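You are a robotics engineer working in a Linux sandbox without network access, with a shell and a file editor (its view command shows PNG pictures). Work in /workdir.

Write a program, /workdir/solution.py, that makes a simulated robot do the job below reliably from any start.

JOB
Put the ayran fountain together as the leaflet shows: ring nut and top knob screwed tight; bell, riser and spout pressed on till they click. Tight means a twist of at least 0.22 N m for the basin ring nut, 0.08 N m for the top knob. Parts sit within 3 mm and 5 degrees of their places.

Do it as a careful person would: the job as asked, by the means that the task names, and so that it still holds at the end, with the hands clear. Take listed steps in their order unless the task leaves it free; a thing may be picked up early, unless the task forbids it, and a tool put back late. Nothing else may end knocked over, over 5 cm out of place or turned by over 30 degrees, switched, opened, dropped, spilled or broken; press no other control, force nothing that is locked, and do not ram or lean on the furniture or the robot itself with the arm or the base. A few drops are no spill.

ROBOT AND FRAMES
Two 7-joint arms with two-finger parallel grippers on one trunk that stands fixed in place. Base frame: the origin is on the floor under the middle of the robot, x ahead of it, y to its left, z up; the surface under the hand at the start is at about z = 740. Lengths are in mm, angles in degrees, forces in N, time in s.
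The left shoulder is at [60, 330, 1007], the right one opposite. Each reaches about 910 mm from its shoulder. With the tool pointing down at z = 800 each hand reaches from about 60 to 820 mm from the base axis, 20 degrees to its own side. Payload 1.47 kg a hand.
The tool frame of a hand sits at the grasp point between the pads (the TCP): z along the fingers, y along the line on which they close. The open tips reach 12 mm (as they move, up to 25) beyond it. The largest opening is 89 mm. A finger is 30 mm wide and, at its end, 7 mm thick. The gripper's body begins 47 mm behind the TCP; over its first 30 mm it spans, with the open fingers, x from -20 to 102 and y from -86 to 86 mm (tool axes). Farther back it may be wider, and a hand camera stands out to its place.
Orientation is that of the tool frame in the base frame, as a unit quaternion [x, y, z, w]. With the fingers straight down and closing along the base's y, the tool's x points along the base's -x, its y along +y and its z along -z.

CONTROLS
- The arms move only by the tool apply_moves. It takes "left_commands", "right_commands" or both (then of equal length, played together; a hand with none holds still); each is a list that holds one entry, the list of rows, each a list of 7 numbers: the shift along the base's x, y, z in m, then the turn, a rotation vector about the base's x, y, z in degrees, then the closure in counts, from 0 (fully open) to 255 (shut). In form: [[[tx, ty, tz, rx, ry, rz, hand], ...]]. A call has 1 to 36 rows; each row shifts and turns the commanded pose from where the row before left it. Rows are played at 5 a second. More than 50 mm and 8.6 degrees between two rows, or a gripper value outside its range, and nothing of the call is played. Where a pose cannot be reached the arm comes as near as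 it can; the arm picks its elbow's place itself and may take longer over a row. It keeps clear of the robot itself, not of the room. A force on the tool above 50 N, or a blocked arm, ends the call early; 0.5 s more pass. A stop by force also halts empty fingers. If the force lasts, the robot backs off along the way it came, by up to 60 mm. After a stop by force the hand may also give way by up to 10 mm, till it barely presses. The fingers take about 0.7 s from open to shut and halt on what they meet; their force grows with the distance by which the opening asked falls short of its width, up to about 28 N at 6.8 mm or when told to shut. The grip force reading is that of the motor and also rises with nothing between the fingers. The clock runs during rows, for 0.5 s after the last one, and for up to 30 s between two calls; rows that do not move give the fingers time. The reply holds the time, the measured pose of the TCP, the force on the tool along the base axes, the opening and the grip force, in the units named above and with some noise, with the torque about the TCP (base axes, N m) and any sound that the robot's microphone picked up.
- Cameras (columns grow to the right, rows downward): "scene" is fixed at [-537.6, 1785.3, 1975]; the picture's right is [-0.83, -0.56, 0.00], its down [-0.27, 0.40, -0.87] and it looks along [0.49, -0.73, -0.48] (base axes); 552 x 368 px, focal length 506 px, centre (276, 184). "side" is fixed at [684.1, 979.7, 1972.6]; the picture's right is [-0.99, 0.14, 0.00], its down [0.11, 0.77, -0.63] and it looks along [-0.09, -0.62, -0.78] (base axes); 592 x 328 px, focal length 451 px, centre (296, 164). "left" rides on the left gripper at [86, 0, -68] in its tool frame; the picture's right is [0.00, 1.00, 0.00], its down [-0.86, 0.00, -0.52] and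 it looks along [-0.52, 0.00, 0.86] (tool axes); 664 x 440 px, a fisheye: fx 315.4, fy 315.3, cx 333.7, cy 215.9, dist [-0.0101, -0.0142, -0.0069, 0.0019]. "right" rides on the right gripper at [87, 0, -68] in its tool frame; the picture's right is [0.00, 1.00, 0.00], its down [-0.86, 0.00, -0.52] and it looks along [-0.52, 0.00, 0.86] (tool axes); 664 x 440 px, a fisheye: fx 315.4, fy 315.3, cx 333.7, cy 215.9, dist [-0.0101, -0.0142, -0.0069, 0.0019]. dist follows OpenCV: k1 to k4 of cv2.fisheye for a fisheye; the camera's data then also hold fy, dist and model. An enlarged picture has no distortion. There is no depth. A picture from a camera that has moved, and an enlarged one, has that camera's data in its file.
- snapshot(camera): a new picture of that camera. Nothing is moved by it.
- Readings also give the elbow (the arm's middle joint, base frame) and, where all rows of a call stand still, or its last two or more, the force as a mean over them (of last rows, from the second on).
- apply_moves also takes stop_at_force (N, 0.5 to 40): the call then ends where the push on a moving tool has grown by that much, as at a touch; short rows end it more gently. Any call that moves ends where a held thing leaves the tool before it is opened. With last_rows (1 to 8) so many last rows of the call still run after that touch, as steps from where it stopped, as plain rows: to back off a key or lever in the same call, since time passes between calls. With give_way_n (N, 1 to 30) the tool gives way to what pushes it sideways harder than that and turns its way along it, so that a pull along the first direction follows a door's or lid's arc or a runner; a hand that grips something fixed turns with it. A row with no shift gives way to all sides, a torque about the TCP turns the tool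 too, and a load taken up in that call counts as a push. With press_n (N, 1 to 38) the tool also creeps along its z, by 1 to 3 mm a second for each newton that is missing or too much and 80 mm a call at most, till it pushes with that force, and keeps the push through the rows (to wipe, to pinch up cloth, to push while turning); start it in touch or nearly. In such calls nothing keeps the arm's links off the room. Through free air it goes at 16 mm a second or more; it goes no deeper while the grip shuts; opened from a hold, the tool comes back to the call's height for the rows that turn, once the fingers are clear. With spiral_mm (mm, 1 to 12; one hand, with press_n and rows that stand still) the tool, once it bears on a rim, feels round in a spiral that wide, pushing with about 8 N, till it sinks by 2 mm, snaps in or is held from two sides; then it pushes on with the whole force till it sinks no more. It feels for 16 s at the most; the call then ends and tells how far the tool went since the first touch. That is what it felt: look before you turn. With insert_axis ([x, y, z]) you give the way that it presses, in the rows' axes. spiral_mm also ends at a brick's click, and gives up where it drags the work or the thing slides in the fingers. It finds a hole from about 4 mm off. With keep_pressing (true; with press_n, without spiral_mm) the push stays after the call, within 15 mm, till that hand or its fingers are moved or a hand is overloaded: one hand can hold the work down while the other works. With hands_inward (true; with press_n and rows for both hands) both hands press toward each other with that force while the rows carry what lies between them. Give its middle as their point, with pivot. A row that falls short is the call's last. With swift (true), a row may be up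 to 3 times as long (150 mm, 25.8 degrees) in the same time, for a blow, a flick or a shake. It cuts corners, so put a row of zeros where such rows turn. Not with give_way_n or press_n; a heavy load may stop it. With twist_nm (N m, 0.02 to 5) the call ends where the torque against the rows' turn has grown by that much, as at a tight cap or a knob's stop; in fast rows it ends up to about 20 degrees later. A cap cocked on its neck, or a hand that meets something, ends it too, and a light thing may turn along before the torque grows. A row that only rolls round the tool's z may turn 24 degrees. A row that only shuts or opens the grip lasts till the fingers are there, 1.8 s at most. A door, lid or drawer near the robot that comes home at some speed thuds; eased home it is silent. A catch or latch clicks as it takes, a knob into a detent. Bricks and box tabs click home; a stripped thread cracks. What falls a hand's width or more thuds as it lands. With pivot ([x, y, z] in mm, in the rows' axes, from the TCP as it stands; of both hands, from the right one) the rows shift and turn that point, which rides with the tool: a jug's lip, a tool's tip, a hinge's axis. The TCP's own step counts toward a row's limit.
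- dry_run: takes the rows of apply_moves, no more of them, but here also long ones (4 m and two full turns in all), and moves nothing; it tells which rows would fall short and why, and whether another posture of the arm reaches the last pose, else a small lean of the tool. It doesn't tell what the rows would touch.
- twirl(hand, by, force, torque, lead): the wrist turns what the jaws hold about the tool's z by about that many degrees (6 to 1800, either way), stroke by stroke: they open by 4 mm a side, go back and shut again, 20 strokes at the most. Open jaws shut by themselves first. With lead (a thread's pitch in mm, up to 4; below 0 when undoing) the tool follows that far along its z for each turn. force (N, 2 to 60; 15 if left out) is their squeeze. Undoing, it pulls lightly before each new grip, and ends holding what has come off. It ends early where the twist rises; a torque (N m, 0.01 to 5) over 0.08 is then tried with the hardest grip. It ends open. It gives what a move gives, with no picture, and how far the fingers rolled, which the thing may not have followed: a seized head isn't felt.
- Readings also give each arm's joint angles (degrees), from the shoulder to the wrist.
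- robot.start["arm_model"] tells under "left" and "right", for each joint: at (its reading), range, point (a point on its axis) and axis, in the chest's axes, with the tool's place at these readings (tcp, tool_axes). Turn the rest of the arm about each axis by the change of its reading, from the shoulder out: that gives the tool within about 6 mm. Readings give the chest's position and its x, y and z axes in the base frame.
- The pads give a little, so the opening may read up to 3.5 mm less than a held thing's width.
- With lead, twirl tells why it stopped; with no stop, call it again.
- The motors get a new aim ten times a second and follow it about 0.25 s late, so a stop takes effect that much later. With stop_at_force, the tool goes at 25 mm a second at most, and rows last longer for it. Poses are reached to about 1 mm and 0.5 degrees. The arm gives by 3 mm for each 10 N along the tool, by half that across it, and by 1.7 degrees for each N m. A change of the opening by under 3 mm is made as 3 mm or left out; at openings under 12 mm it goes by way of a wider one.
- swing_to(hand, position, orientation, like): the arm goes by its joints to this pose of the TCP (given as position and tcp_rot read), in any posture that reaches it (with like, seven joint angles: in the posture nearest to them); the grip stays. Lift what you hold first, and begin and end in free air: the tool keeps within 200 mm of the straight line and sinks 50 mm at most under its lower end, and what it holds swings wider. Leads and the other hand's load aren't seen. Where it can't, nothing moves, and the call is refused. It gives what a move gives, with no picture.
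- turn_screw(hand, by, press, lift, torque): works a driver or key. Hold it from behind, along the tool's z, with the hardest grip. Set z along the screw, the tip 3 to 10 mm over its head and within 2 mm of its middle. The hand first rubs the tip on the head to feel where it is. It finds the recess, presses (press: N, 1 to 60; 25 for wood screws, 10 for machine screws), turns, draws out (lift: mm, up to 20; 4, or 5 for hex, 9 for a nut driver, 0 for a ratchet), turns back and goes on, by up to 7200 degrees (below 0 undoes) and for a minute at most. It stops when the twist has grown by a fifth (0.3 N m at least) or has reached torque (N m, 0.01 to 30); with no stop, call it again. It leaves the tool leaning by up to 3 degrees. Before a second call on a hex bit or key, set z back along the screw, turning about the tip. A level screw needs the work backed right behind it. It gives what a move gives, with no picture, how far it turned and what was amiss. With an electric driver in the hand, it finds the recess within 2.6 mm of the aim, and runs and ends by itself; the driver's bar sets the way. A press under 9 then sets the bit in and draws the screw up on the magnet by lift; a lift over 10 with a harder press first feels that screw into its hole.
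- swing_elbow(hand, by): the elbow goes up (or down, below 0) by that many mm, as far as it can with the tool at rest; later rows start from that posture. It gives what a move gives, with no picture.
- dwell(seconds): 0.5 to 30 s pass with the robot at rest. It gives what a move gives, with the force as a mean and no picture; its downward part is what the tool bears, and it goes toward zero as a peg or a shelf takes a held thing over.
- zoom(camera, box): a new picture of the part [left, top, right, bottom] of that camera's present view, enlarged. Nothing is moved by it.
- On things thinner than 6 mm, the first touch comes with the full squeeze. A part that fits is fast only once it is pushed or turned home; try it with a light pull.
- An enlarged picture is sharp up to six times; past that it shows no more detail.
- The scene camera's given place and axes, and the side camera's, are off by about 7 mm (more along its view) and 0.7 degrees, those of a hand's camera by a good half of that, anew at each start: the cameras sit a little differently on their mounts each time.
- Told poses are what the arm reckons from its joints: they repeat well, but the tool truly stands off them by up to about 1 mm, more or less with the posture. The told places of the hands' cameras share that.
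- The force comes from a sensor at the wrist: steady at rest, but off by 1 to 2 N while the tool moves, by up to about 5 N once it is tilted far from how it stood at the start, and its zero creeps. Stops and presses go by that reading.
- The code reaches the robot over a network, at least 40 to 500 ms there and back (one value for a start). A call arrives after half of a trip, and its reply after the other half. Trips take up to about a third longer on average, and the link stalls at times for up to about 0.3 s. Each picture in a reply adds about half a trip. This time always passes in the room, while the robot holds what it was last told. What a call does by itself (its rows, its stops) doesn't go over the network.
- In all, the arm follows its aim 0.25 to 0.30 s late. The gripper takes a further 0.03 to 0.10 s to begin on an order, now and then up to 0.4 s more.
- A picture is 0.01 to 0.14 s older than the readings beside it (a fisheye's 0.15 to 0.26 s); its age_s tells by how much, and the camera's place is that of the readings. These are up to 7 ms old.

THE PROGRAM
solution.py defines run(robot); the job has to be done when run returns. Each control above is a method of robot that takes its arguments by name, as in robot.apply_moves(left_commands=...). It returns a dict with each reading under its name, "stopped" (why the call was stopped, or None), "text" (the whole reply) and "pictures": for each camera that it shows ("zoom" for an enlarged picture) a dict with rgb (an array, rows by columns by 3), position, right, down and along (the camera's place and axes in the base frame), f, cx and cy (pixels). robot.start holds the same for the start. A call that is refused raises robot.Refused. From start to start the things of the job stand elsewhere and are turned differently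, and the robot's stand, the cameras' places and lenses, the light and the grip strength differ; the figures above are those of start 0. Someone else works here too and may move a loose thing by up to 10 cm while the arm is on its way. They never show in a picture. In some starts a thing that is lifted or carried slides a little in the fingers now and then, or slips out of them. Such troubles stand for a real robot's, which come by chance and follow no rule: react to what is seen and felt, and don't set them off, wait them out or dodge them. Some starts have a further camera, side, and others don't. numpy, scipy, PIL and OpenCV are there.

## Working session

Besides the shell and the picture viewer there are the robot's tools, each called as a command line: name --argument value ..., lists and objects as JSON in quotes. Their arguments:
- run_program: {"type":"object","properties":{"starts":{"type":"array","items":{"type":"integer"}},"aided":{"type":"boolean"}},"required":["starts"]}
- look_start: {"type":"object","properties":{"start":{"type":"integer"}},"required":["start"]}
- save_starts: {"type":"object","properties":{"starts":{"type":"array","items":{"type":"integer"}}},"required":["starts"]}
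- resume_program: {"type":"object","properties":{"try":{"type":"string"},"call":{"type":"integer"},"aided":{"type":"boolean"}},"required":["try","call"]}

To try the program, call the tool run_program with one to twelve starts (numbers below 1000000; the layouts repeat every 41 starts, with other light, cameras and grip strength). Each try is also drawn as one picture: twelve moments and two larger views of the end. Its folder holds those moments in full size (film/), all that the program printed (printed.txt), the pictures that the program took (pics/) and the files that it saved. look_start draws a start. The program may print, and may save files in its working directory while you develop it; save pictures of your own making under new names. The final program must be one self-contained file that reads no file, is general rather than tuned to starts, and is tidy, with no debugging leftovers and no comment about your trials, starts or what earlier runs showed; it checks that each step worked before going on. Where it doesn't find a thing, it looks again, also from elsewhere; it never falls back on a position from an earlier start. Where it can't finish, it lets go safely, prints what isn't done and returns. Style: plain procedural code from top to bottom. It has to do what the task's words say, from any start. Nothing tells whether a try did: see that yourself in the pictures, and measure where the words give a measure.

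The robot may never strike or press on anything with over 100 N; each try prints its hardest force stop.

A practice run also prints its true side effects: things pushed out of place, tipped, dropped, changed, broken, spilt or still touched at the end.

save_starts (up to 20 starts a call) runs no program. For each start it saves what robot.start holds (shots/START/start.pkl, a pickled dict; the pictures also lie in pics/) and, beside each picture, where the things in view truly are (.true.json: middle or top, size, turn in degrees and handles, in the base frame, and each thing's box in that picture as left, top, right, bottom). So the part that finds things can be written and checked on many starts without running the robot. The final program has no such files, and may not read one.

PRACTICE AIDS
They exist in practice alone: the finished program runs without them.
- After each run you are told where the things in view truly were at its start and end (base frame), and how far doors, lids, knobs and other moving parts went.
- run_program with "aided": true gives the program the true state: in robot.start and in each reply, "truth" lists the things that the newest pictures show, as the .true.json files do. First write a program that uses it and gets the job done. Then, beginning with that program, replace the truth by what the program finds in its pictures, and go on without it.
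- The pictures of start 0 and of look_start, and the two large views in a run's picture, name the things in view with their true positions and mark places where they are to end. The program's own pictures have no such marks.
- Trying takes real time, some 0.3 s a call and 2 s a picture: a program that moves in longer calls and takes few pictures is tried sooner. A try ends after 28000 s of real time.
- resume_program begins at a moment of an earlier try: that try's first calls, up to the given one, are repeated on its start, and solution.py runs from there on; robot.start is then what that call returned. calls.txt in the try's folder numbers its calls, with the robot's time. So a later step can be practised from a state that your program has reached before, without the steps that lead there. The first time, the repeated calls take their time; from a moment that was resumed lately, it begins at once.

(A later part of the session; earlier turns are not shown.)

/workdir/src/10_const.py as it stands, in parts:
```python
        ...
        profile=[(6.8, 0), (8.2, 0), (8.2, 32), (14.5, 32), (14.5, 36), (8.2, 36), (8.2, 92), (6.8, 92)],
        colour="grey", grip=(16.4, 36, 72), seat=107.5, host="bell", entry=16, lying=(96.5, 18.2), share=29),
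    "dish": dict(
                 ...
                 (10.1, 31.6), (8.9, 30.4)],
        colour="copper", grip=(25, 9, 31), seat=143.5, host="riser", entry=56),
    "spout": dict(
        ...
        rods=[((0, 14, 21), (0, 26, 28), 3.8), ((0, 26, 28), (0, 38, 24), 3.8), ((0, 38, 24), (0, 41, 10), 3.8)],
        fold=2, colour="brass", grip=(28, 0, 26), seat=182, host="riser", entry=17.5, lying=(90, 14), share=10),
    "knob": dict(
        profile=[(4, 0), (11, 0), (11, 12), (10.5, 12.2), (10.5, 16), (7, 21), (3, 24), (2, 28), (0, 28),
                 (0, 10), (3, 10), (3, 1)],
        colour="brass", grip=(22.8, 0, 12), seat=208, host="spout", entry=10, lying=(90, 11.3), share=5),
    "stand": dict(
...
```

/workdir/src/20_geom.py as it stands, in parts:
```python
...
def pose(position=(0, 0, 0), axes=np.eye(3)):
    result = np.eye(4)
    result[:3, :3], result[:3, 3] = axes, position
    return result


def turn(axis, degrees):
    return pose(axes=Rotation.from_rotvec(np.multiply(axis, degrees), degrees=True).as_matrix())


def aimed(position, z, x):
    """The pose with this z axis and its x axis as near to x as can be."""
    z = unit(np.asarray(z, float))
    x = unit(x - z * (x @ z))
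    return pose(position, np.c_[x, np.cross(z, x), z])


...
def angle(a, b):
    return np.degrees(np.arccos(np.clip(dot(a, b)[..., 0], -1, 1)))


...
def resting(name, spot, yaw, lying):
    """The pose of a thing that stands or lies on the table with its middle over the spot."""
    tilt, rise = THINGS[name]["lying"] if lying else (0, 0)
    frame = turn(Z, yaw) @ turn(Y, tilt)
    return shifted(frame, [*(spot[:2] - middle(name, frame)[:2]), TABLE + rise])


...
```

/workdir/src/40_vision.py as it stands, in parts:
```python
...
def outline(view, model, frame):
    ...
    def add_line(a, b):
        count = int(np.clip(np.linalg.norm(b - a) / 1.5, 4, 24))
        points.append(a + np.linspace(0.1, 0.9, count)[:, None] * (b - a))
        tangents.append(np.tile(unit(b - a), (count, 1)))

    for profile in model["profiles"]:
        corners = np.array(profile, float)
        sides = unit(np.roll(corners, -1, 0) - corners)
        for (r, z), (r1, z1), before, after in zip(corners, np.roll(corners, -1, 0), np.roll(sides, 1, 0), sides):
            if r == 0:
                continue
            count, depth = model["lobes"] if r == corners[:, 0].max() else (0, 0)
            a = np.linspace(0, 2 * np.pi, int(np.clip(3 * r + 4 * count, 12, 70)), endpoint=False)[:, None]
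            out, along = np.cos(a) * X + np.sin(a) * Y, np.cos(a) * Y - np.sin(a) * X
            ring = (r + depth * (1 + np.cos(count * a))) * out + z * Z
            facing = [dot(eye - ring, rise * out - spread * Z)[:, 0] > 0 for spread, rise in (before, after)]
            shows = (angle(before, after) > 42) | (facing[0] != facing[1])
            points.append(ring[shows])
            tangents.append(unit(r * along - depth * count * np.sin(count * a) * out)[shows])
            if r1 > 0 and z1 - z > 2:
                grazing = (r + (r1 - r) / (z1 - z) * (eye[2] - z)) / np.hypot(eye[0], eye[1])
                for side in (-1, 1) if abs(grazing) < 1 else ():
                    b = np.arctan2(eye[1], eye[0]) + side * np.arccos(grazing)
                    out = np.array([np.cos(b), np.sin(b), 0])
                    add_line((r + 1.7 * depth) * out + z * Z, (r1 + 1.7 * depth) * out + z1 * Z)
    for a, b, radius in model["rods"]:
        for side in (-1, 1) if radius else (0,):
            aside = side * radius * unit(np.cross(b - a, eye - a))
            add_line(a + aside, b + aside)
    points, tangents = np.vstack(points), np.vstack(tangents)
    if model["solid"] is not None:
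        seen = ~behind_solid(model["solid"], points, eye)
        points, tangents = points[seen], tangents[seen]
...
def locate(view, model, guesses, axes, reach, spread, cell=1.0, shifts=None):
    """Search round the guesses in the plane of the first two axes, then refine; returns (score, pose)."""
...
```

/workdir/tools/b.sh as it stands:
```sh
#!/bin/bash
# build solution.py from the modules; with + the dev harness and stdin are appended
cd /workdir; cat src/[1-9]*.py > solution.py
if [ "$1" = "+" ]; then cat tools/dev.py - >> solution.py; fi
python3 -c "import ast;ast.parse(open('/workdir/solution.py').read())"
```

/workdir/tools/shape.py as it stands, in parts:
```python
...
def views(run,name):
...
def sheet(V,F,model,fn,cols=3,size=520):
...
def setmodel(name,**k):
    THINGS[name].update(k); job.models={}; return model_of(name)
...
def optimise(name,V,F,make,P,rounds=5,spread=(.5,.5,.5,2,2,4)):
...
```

View /tmp/m.png

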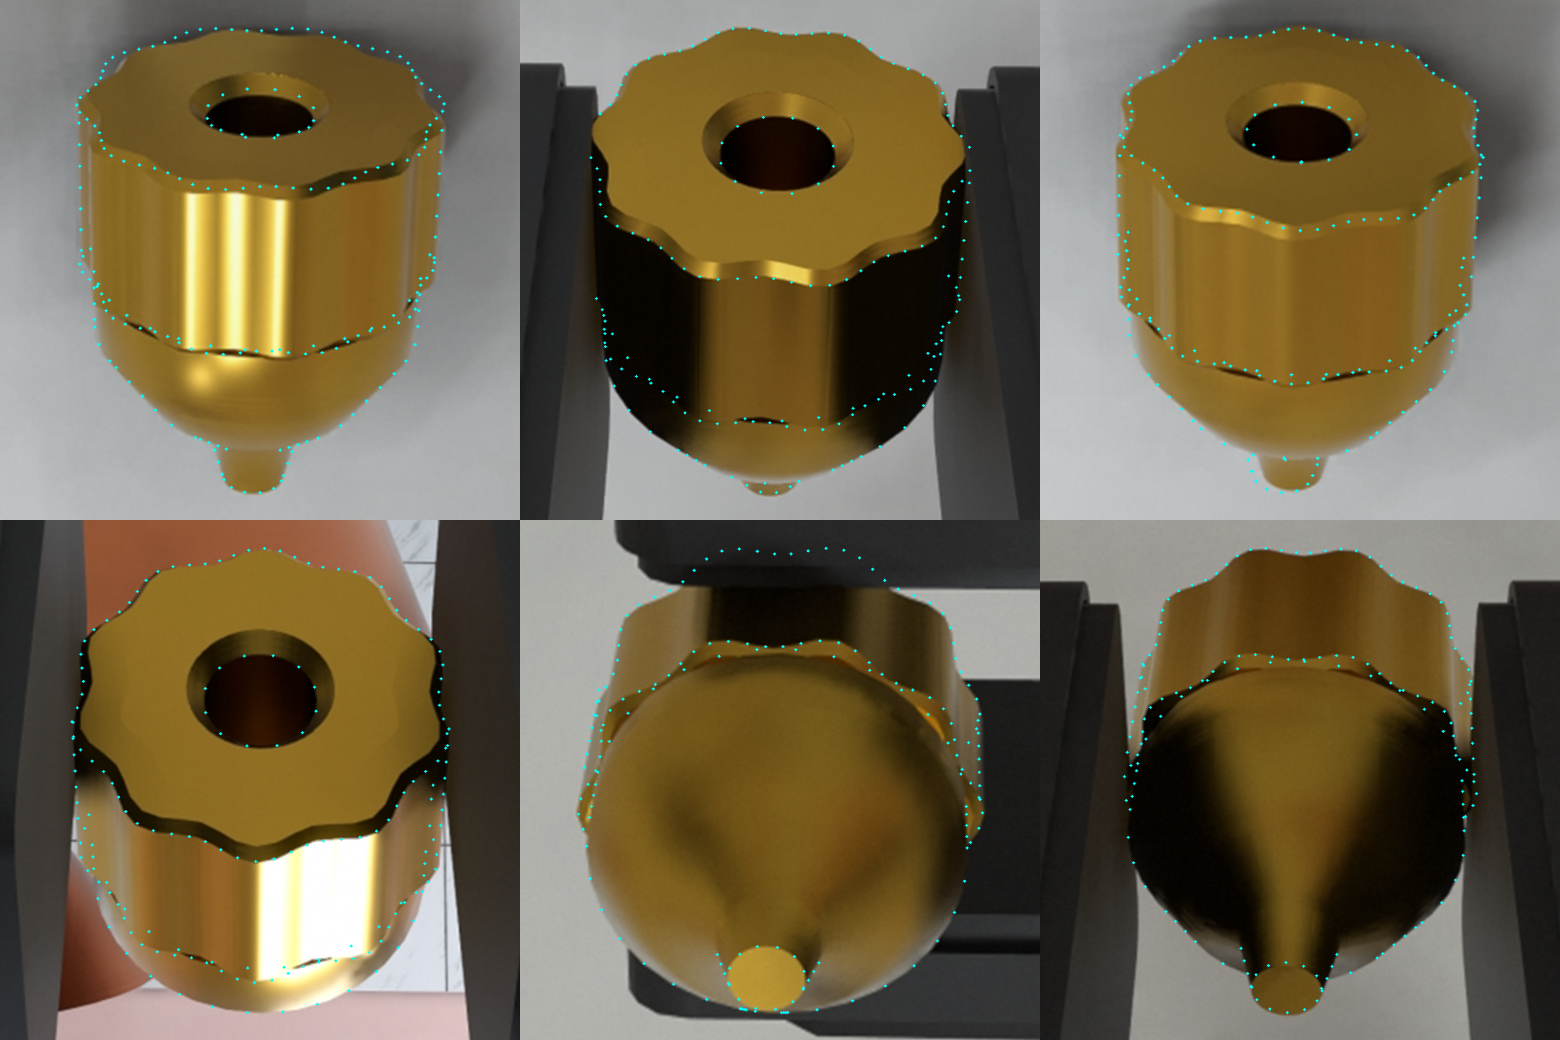

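```bash
cd /workdir && python3 - <<'E'
p='src/40_vision.py'; s=open(p).read()
s=s.replace('''            count, depth = model["lobes"] if r == corners[:, 0].max() else (0, 0)
''','''            count, depth = model["lobes"] if r > 0.9 * corners[:, 0].max() and z < 16 else (0, 0)
''')
s=s.replace("shows = (angle(before, after) > 42) | (facing[0] != facing[1])","shows = (count > 0 or angle(before, after) > 42) | (facing[0] != facing[1])")
s=s.replace("add_line((r + 1.7 * depth) * out + z * Z, (r1 + 1.7 * depth) * out + z1 * Z)","crest = 1.7 * depth * (r == r1)\n                    add_line((r + crest) * out + z * Z, (r1 + crest) * out + z1 * Z)")
open(p,'w').write(s)
p='src/10_const.py'; s=open(p).read()
a=s.index('        profile=[(4, 0), (11, 0)'); b=s.index('        colour="brass", grip=(22.8')
s=s[:a]+'''        profile=[(4.3, 0), (10.1, 0), (10.6, 0.5), (10.6, 11.5), (10.5, 16), (7, 21), (3, 24.1), (2, 28), (0, 28),
                 (0, 10), (3.3, 10), (3.3, 1)],
        lobes=(10, 0.4),
'''+s[b:]
s=s.replace('seat=208, host="spout", entry=10','seat=212, host="spout", entry=10').replace('seat=182, host="riser", entry=17.5','seat=186, host="riser", entry=14').replace("seat=107.5","seat=108").replace("seat=143.5","seat=144")
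open(p,'w').write(s)
E
tools/b.sh; cat > /tmp/k.py <<'E'
import sys; sys.path.insert(0,'/workdir/tools')
from shape import *
V=views('021','spout')
def make(P):
    pts=[(0,14,P['z0'])]+[(0,P['y%d'%i],P['z%d'%i]) for i in range(1,6)]
    return dict(profile=[(P['b']+P['bc'],0),(P['r'],0),(P['r'],P['h']-P['c']),(P['r']-P['c'],P['h']),(P['s'],P['h']),(P['s'],P['t']-P['sc']),(P['s']-P['sc'],P['t']),(0,P['t']),(0,14),(P['b'],14),(P['b'],P['bc'])],rods=[(a,b,P['rr']) for a,b in zip(pts,pts[1:])])
P=dict(b=8.7,bc=1.3,r=14,h=26,c=1,s=2.8,sc=.6,t=36,z0=21,y1=23,z1=26.5,y2=29,z2=27.5,y3=36,z3=25,y4=39,z4=20,y5=41,z5=10,rr=3.8)
m=setmodel('spout',**make(P)); F=[]
for v in V:
    T=v['T']; g=v['guess']
    if v['n']==228: f=resting('spout',np.array([447,-119.]),-153,True)
    elif v['n']==236: f=aimed(g,-T[:3,0],T[:3,2])
    elif v['n'] in(239,250): f=aimed(g,-T[:3,2],T[:3,1])
    else: f=pose((586.3,86.8,926))@turn(Z,-176+90)
    s,f=max([locate(v,m,[f@turn(Z,a)],v['axes'],5,(1,1,.5,1,1,1),.5) for a in(0,90)],key=lambda x:x[0]); F.append(f); print(v['n'],round(s,2))
m,F=optimise('spout',V,F,make,P,7,(.5,.5,.5,1,1,1))
sheet(V,F,m,'/tmp/m.png')
E
python3 /tmp/k.py | tail -3
```

```text
-0.547 {'b': 8.6, 'bc': 1.3, 'r': 14, 'h': 25.4, 'c': 1.1, 's': 2.9, 'sc': 1.0, 't': 36.4, 'z0': 21.2, 'y1': 23.3, 'z1': 26.7, 'y2': 27.7, 'z2': 27.7, 'y3': 36.4, 'z3': 24.6, 'y4': 39.0, 'z4': 20.2, 'y5': 41.1, 'z5': 10.2, 'rr': 3.9}
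-0.551 {'b': 8.6, 'bc': 1.3, 'r': 14, 'h': 25.4, 'c': 1.1, 's': 3.0, 'sc': 1.0, 't': 36.4, 'z0': 21.2, 'y1': 23.3, 'z1': 26.7, 'y2': 27.7, 'z2': 27.7, 'y3': 36.4, 'z3': 24.6, 'y4': 39.0, 'z4': 20.3, 'y5': 41.1, 'z5': 10.2, 'rr': 3.9}
[(228, np.float32(0.91), [0.1, -0.2, -0.1]), (236, np.float32(0.77), [0.1, 0.5, 0.3]), (239, np.float32(0.71), [-0.8, -3.5, -0.2]), (250, np.float32(0.68), [-1.7, 0.0, -1.1]), (313, np.float32(0.69), [-0.3, -0.2, 4.3])]
```

View /tmp/m.png

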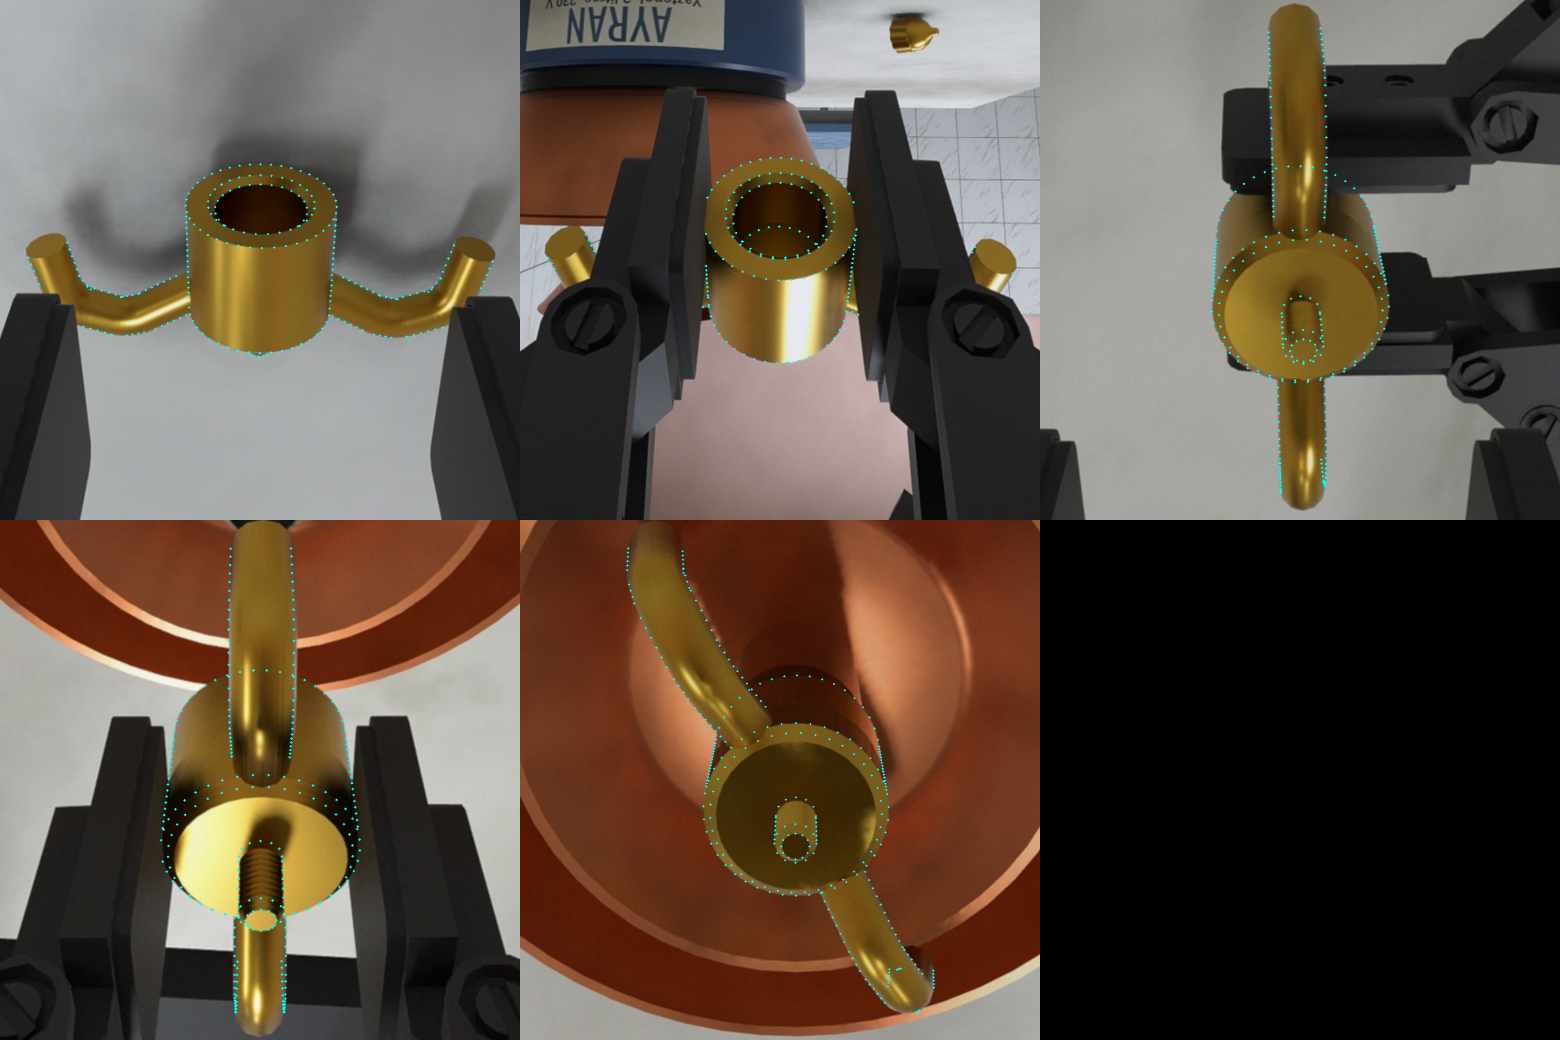

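```bash
cd /workdir && python3 - <<'E'
s=open('/tmp/k.py').read()
s=s.replace("P=dict(b=8.7,bc=1.3,r=14,h=26,c=1,s=2.8,sc=.6,t=36,z0=21,y1=23,z1=26.5,y2=29,z2=27.5,y3=36,z3=25,y4=39,z4=20,y5=41,z5=10,rr=3.8)","P=dict(b=8.6,bc=1.3,r=14,h=26,c=2,s=3,sc=1,sz=1.5,t=36,z0=21,y1=23.3,z1=26.7,y2=27.7,z2=27.7,y3=36.4,z3=24.6,y4=39,z4=20.2,y5=41,z5=10,rr=3.9)").replace("P['t']-P['sc']","P['t']-P['sz']")
s=s.replace("m,F=optimise('spout',V,F,make,P,7,(.5,.5,.5,1,1,1))\nsheet(V,F,m,'/tmp/m.png')","""m,F=optimise('spout',V,F,make,P,3,(.5,.5,.5,1,1,1))
sheet(V[2:],F[2:],m,'/tmp/a.png',3,440)
V=views('021','riser')
def make(P): return dict(profile=[(P['b'],0),(P['e'],0),(P['r'],P['ez']),(P['r'],P['c0']),(P['cr'],P['c0']),(P['cr'],P['c1']),(P['r'],P['c1']),(P['r'],92-P['tz']),(P['t'],92),(P['b'],92)])
P=dict(b=6.5,e=7.2,ez=2,r=8.2,c0=32,c1=36,cr=14.5,tz=2,t=7.2)
m=setmodel('riser',**make(P)); F=[]
for v in V:
    T=v['T']; g=v['guess']
    if v['n']==147: f=resting('riser',np.array([559,-167.]),-121.7,True); f[:3,3]=g+(1.6,0,0)
    elif v['n']==156: f=aimed(g,-T[:3,0]+.114*T[:3,2],T[:3,2])
    elif v['n'] in(159,170): f=aimed(g,-T[:3,2],T[:3,1])
    else: f=pose((586.3,86.8,848))
    s,f=locate(v,m,[f],v['axes'],5,(1,1,.5,1,1,1),.5); F.append(f)
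m,F=optimise('riser',V,F,make,P,4,(.5,.5,.5,1,1,1))
sheet(V[1:5:1][:2]+V[4:5],F[1:3]+F[4:5],m,'/tmp/b.png',3,440)
V=views('017','ring nut')
def make(P): return dict(profile=[(P['b']+P['bc'],0),(P['r']-P['c'],0),(P['r'],P['c']),(P['r'],P['h']-P['c']),(P['r']-P['c'],P['h']),(P['b']+P['bc'],P['h']),(P['b'],P['h']-P['bc']),(P['b'],P['bc'])],lobes=(12,P['w']))
P=dict(b=14.5,bc=1,r=20.4,c=.3,h=15.9,w=.55)
m=setmodel('ring nut',**make(P)); F=[]
for v in V:
    s,f=locate(v,m,[pose(v['guess'])@turn(Z,a) for a in range(0,30,3)],v['axes'],3,(1,1,.5,1,1,2),.5); F.append(f)
m,F=optimise('ring nut',V,F,make,P,4,(.5,.5,.5,.3,.3,2))
sheet(V,F,m,'/tmp/c.png',3,440)
cv2.imwrite('/tmp/m.png',np.vstack([cv2.imread('/tmp/%s.png'%c) for c in 'abc']))
""")
open('/tmp/k2.py','w').write(s)
E
python3 /tmp/k2.py | grep -B1 '^\[' | sed 's/np.float32//g'
```

```text
-0.61 {'b': 8.6, 'bc': 1.3, 'r': 14, 'h': 26, 'c': 2, 's': 3, 'sc': 1, 'sz': 1.5, 't': 36, 'z0': 21.2, 'y1': 23.7, 'z1': 26.7, 'y2': 27.3, 'z2': 27.6, 'y3': 36.3, 'z3': 24.6, 'y4': 38.9, 'z4': 20.2, 'y5': 41, 'z5': 10, 'rr': 3.9}
[(228, (0.9), [0.2, -0.1, 0.2]), (236, (0.77), [0.1, 0.2, 0.3]), (239, (0.82), [-0.7, -3.2, 0.1]), (250, (0.81), [-1.6, 0.1, -0.9]), (313, (0.82), [-0.2, -0.2, 4.4])]
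--
-0.503 {'b': 7.1, 'e': 7.2, 'ez': 1.3, 'r': 8.3, 'c0': 32, 'c1': 36.1, 'cr': 14.5, 'tz': 2.0, 't': 7.2}
[(147, (0.77), [2.3, -0.4, -0.3]), (156, (0.83), [0.5, 1.0, -0.2]), (159, (0.82), [0.2, -1.4, 1.3]), (170, (0.75), [0.0, 0.1, -0.3]), (217, (0.87), [0.5, -0.2, 1.0]), (251, (0.37), [0.6, 0.7, 0.8])]
--
-0.536 {'b': 14.5, 'bc': 1, 'r': 20.4, 'c': 0.3, 'h': 15.9, 'w': 0.55}
[(50, (0.83), [0.4, -0.3, 0.4]), (60, (0.78), [0.4, -0.1, 0.1])]/workdir/solution.py:95: RuntimeWarning: invalid value encountered in divide
  return v / np.linalg.norm(v, axis=-1, keepdims=True)
```

View /tmp/m.png

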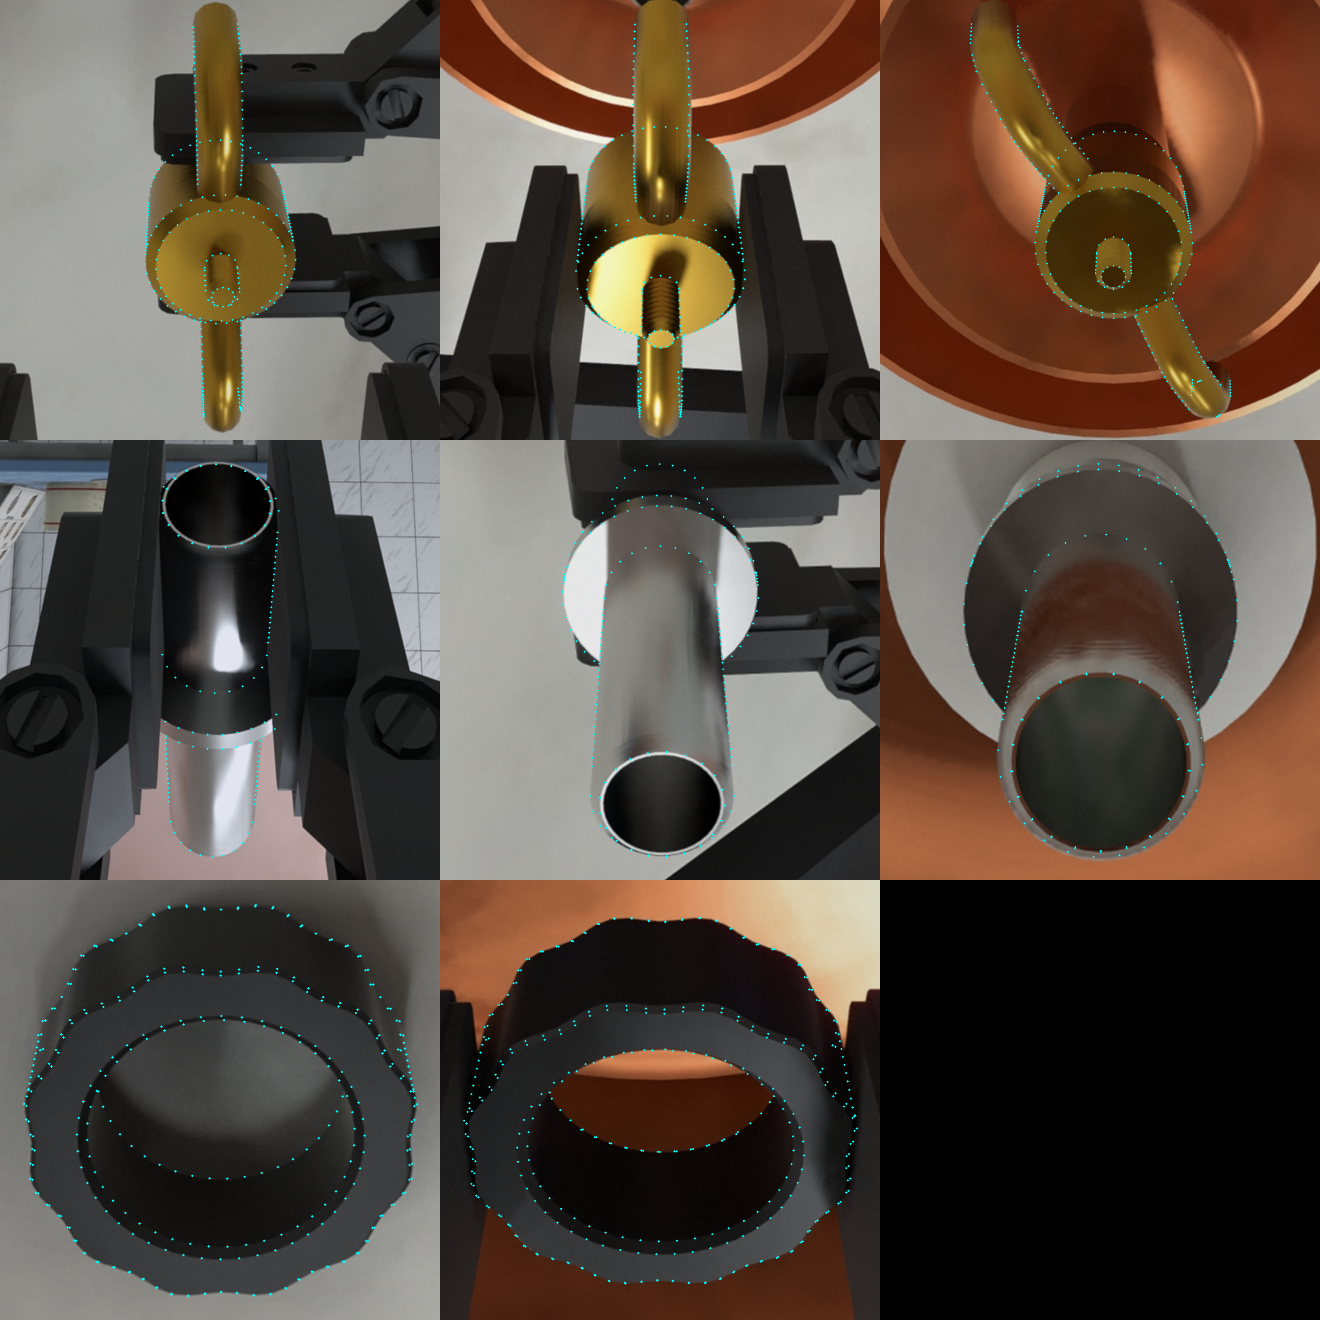

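```bash
cd /workdir; ls; ls src tools runs | head -100; wc -l src/*; cat src/10_const.py src/20_geom.py
```

```text
pics
runs
shots
solution.py
src
start0
tools
runs:
004_start0
005_start0
006_start0
007_start0
008_start17
009_start17
010_start17
011_start17
011_start8
012_start17
013_start17
014_start17
015_start17
016_start17
017_start17
018_start17
019_start17
020_start17
021_start17

src:
10_const.py
20_geom.py
30_motion.py
40_vision.py
50_camera.py
60_plan.py
70_handle.py
80_build.py
xlib.py

tools:
b.sh
dev.py
fing.py
geo.py
geo1.py
geo2.py
handgrid.py
lay.py
lg.sh
mk.sh
mont.py
ov.sh
shape.py
summ.py
truth.py
   92 src/10_const.py
   82 src/20_geom.py
  126 src/30_motion.py
  219 src/40_vision.py
   50 src/50_camera.py
  207 src/60_plan.py
  203 src/70_handle.py
   72 src/80_build.py
  125 src/xlib.py
 1176 total
"""Put the ayran fountain together as its leaflet shows.

The parts are found and measured by fitting their outlines to the pictures of the
hand cameras.  The left hand builds; the right hand fetches what the left cannot
reach and turns the parts that lie on their sides.  Lengths are in mm, angles in
degrees, forces in N, and a pose is a 4 x 4 matrix in the robot's base frame.
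"""
from itertools import product
from types import SimpleNamespace

import cv2
import numpy as np
from scipy.spatial import cKDTree
from scipy.spatial.transform import Rotation

TABLE = 740.0
X, Y, Z = np.eye(3)
BUILDER, HELPER = "left", "right"

# ---------------------------------------------------------------- the things
# A thing's z axis is the fountain's axis and its origin the middle of its underside.
# "profile" is its half section as (radius, height); "rods" are (from, to, radius),
# repeated "fold" times round the axis; a rod without thickness is a plain edge.
# "grip" is the thickness between the pads and the stretch of the axis that they may cover.
# "seat" is the height of the underside in the finished fountain, "host" the part that takes
# it, and "entry" how far above its seat it meets that part.  "lying" is the tilt of the axis
# and the height of the origin for a part on its side, and "share" the height up to which the
# helper's fingers may cover it when they hand it over.
THINGS = {
    "base": dict(
        profile=[(0, 0), (85, 0), (85, 48), (83, 50), (74, 50), (74, 59), (66, 59), (66, 50),
                 (14, 50), (14, 78.4), (12.2, 82.4), (0, 82.4)],
        rods=[((2.8, -2.5, 96), (2.8, 2.5, 96), 0), ((3, -2.5, 82.5), (3, 2.5, 82.5), 0),
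              ((2.8, 2.8, 83), (2.8, 2.8, 95), 0)],
        fold=4, colour="blue", grip=(28, 61, 78), seat=0),
    "gasket": dict(
        profile=[(15.8, 0), (26, 0), (26, 9), (15.8, 9), (14.6, 7.8), (14.6, 1.2)],
        colour="red", grip=(52, 0, 9), seat=50, host="base", entry=32.4),
    "basin": dict(
        profile=[(15, 0), (82, 0), (104.5, 60.4), (101.5, 60.4), (80.3, 3.5), (15, 3.5)],
        colour="copper", grip=(4, 0, 60), seat=59, host="base", entry=23.4),
    "ring nut": dict(
        profile=[(14.5, 0), (20.9, 0), (20.9, 15.7), (15.5, 15.7), (14.5, 14.7)],
        colour="black", grip=(42.6, 1, 15.7), seat=62.5, host="base", entry=20),
    "impeller": dict(
        profile=[(0, 0), (8.5, 0), (8.5, 17), (7.5, 18), (0, 18)],
        rods=[((3.4, -3.4, 18.1), (3.4, 3.4, 18.1), 0), ((19, -1.5, 8.7), (19, 1.5, 8.7), 0),
              ((9, 1.5, 8.7), (19, 1.5, 8.7), 0), ((9, -1.5, 8.7), (19, -1.5, 8.7), 0)],
        fold=4, colour="green", grip=(17, 8.7, 17), seat=82.5, host="base", entry=13.5),
    "bell": dict(
        profile=[(22, 0), (26.5, 0), (26.5, 45), (13, 45), (13, 61), (10, 61), (8.6, 59.6),
                 (8.6, 45), (0, 45), (0, 42), (22, 42)],
        colour="grey", grip=(26, 45, 61), seat=62.5, host="impeller", entry=38),
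    "riser": dict(
        profile=[(6.8, 0), (8.2, 0), (8.2, 32), (14.5, 32), (14.5, 36), (8.2, 36), (8.2, 92), (6.8, 92)],
        colour="grey", grip=(16.4, 36, 72), seat=108, host="bell", entry=16, lying=(96.5, 18.2), share=29),
    "dish": dict(
        profile=[(8.9, 0), (35.7, 0), (55.5, 21.5), (53, 21.5), (34.5, 2.5), (12.5, 2.5), (12.5, 31.6),
                 (10.1, 31.6), (8.9, 30.4)],
        colour="copper", grip=(25, 9, 31), seat=144, host="riser", entry=56),
    "spout": dict(
        profile=[(10, 0), (14, 0), (14, 26), (2.5, 26), (2.5, 36), (0, 36), (0, 18), (8.7, 18), (8.7, 1.3)],
        rods=[((0, 14, 21), (0, 26, 28), 3.8), ((0, 26, 28), (0, 38, 24), 3.8), ((0, 38, 24), (0, 41, 10), 3.8)],
        fold=2, colour="brass", grip=(28, 0, 26), seat=186, host="riser", entry=14, lying=(90, 14), share=10),
    "knob": dict(
        profile=[(4.3, 0), (10.1, 0), (10.6, 0.5), (10.6, 11.5), (10.5, 16), (7, 21), (3, 24.1), (2, 28), (0, 28),
                 (0, 10), (3.3, 10), (3.3, 1)],
        lobes=(10, 0.4),
        colour="brass", grip=(22.8, 0, 12), seat=212, host="spout", entry=10, lying=(90, 11.3), share=5),
    "stand": dict(
        profile=[(0, 3), (14, 3), (14, 21), (10.2, 21), (9.2, 20), (9.2, 4), (0, 4)],
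        rods=[((35, -35, 3), (35, 0, 3), 0), ((35, 0, 3), (35, 35, 3), 0)],
        fold=4, colour="grey"),
}
ORDER = ["gasket", "basin", "ring nut", "impeller", "bell", "riser", "dish", "spout", "knob"]

# The leaflet's origin is the middle of its lower edge; its sheet leans back along this direction.
UP_THE_SHEET = np.array([np.sin(0.5), 0, np.cos(0.5)])

# Straight stretches of the open fingers' outline as the hand's own camera sees it (tool frame).
FINGER_EDGES = [((9.2, 44.6, 11.38), (-9.5, 44.6, 11.38)), ((-15.2, 44.6, 4.9), (-15.2, 44.6, -23.7)),
                ((13, 51.5, 12.2), (13, 48, 12.2)), ((15, 51.8, 7.7), (15, 51.8, -4.7)),
                ((8, 58, -2.4), (8, 58, -22.5)), ((7, 65.78, -34.8), (7, 71.81, -40.99))]
OPEN = 88.8

job = SimpleNamespace()


class Trouble(Exception):
    """A step did not go as planned."""


# ------------------------------------------------------------------ geometry
def unit(v):
    return v / np.linalg.norm(v, axis=-1, keepdims=True)


def dot(a, b):
    return (a * b).sum(-1, keepdims=True)


def pose(position=(0, 0, 0), axes=np.eye(3)):
    result = np.eye(4)
    result[:3, :3], result[:3, 3] = axes, position
    return result


def turn(axis, degrees):
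    return pose(axes=Rotation.from_rotvec(np.multiply(axis, degrees), degrees=True).as_matrix())


def aimed(position, z, x):
    """The pose with this z axis and its x axis as near to x as can be."""
    z = unit(np.asarray(z, float))
    x = unit(x - z * (x @ z))
    return pose(position, np.c_[x, np.cross(z, x), z])


def inverse(frame):
    return pose(-frame[:3, 3] @ frame[:3, :3], frame[:3, :3].T)


def carry(frame, points):
    """Points given in a frame (or in each of a stack of frames), in the frame's parent."""
    return np.asarray(points) @ np.swapaxes(frame[..., :3, :3], -1, -2) + (
        frame[:3, 3] if frame.ndim == 2 else frame[:, None, :3, 3])


def shifted(frame, shift):
    return pose(shift) @ frame


def apart(a, b):
    return np.linalg.norm(a[:3, 3] - b[:3, 3])


def turn_between(a, b):
    """The rotation vector that takes pose a's axes to pose b's."""
    return Rotation.from_matrix(b[:3, :3] @ a[:3, :3].T).as_rotvec(degrees=True)


def angle(a, b):
    return np.degrees(np.arccos(np.clip(dot(a, b)[..., 0], -1, 1)))


def heading(v):
    return np.degrees(np.arctan2(v[1], v[0]))


def height(name):
    return max(z for _, z in THINGS[name]["profile"])


def middle(name, frame):
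    return carry(frame, Z * height(name) / 2)


def rods_of(name):
    fold = THINGS[name].get("fold", 1)
    return [(carry(turn(Z, 360 * k / fold), a), carry(turn(Z, 360 * k / fold), b), radius)
            for k in range(fold) for a, b, radius in THINGS[name].get("rods", [])]


def resting(name, spot, yaw, lying):
    """The pose of a thing that stands or lies on the table with its middle over the spot."""
    tilt, rise = THINGS[name]["lying"] if lying else (0, 0)
    frame = turn(Z, yaw) @ turn(Y, tilt)
    return shifted(frame, [*(spot[:2] - middle(name, frame)[:2]), TABLE + rise])


def lies(frame):
    return abs(frame[2, 2]) < 0.5
```

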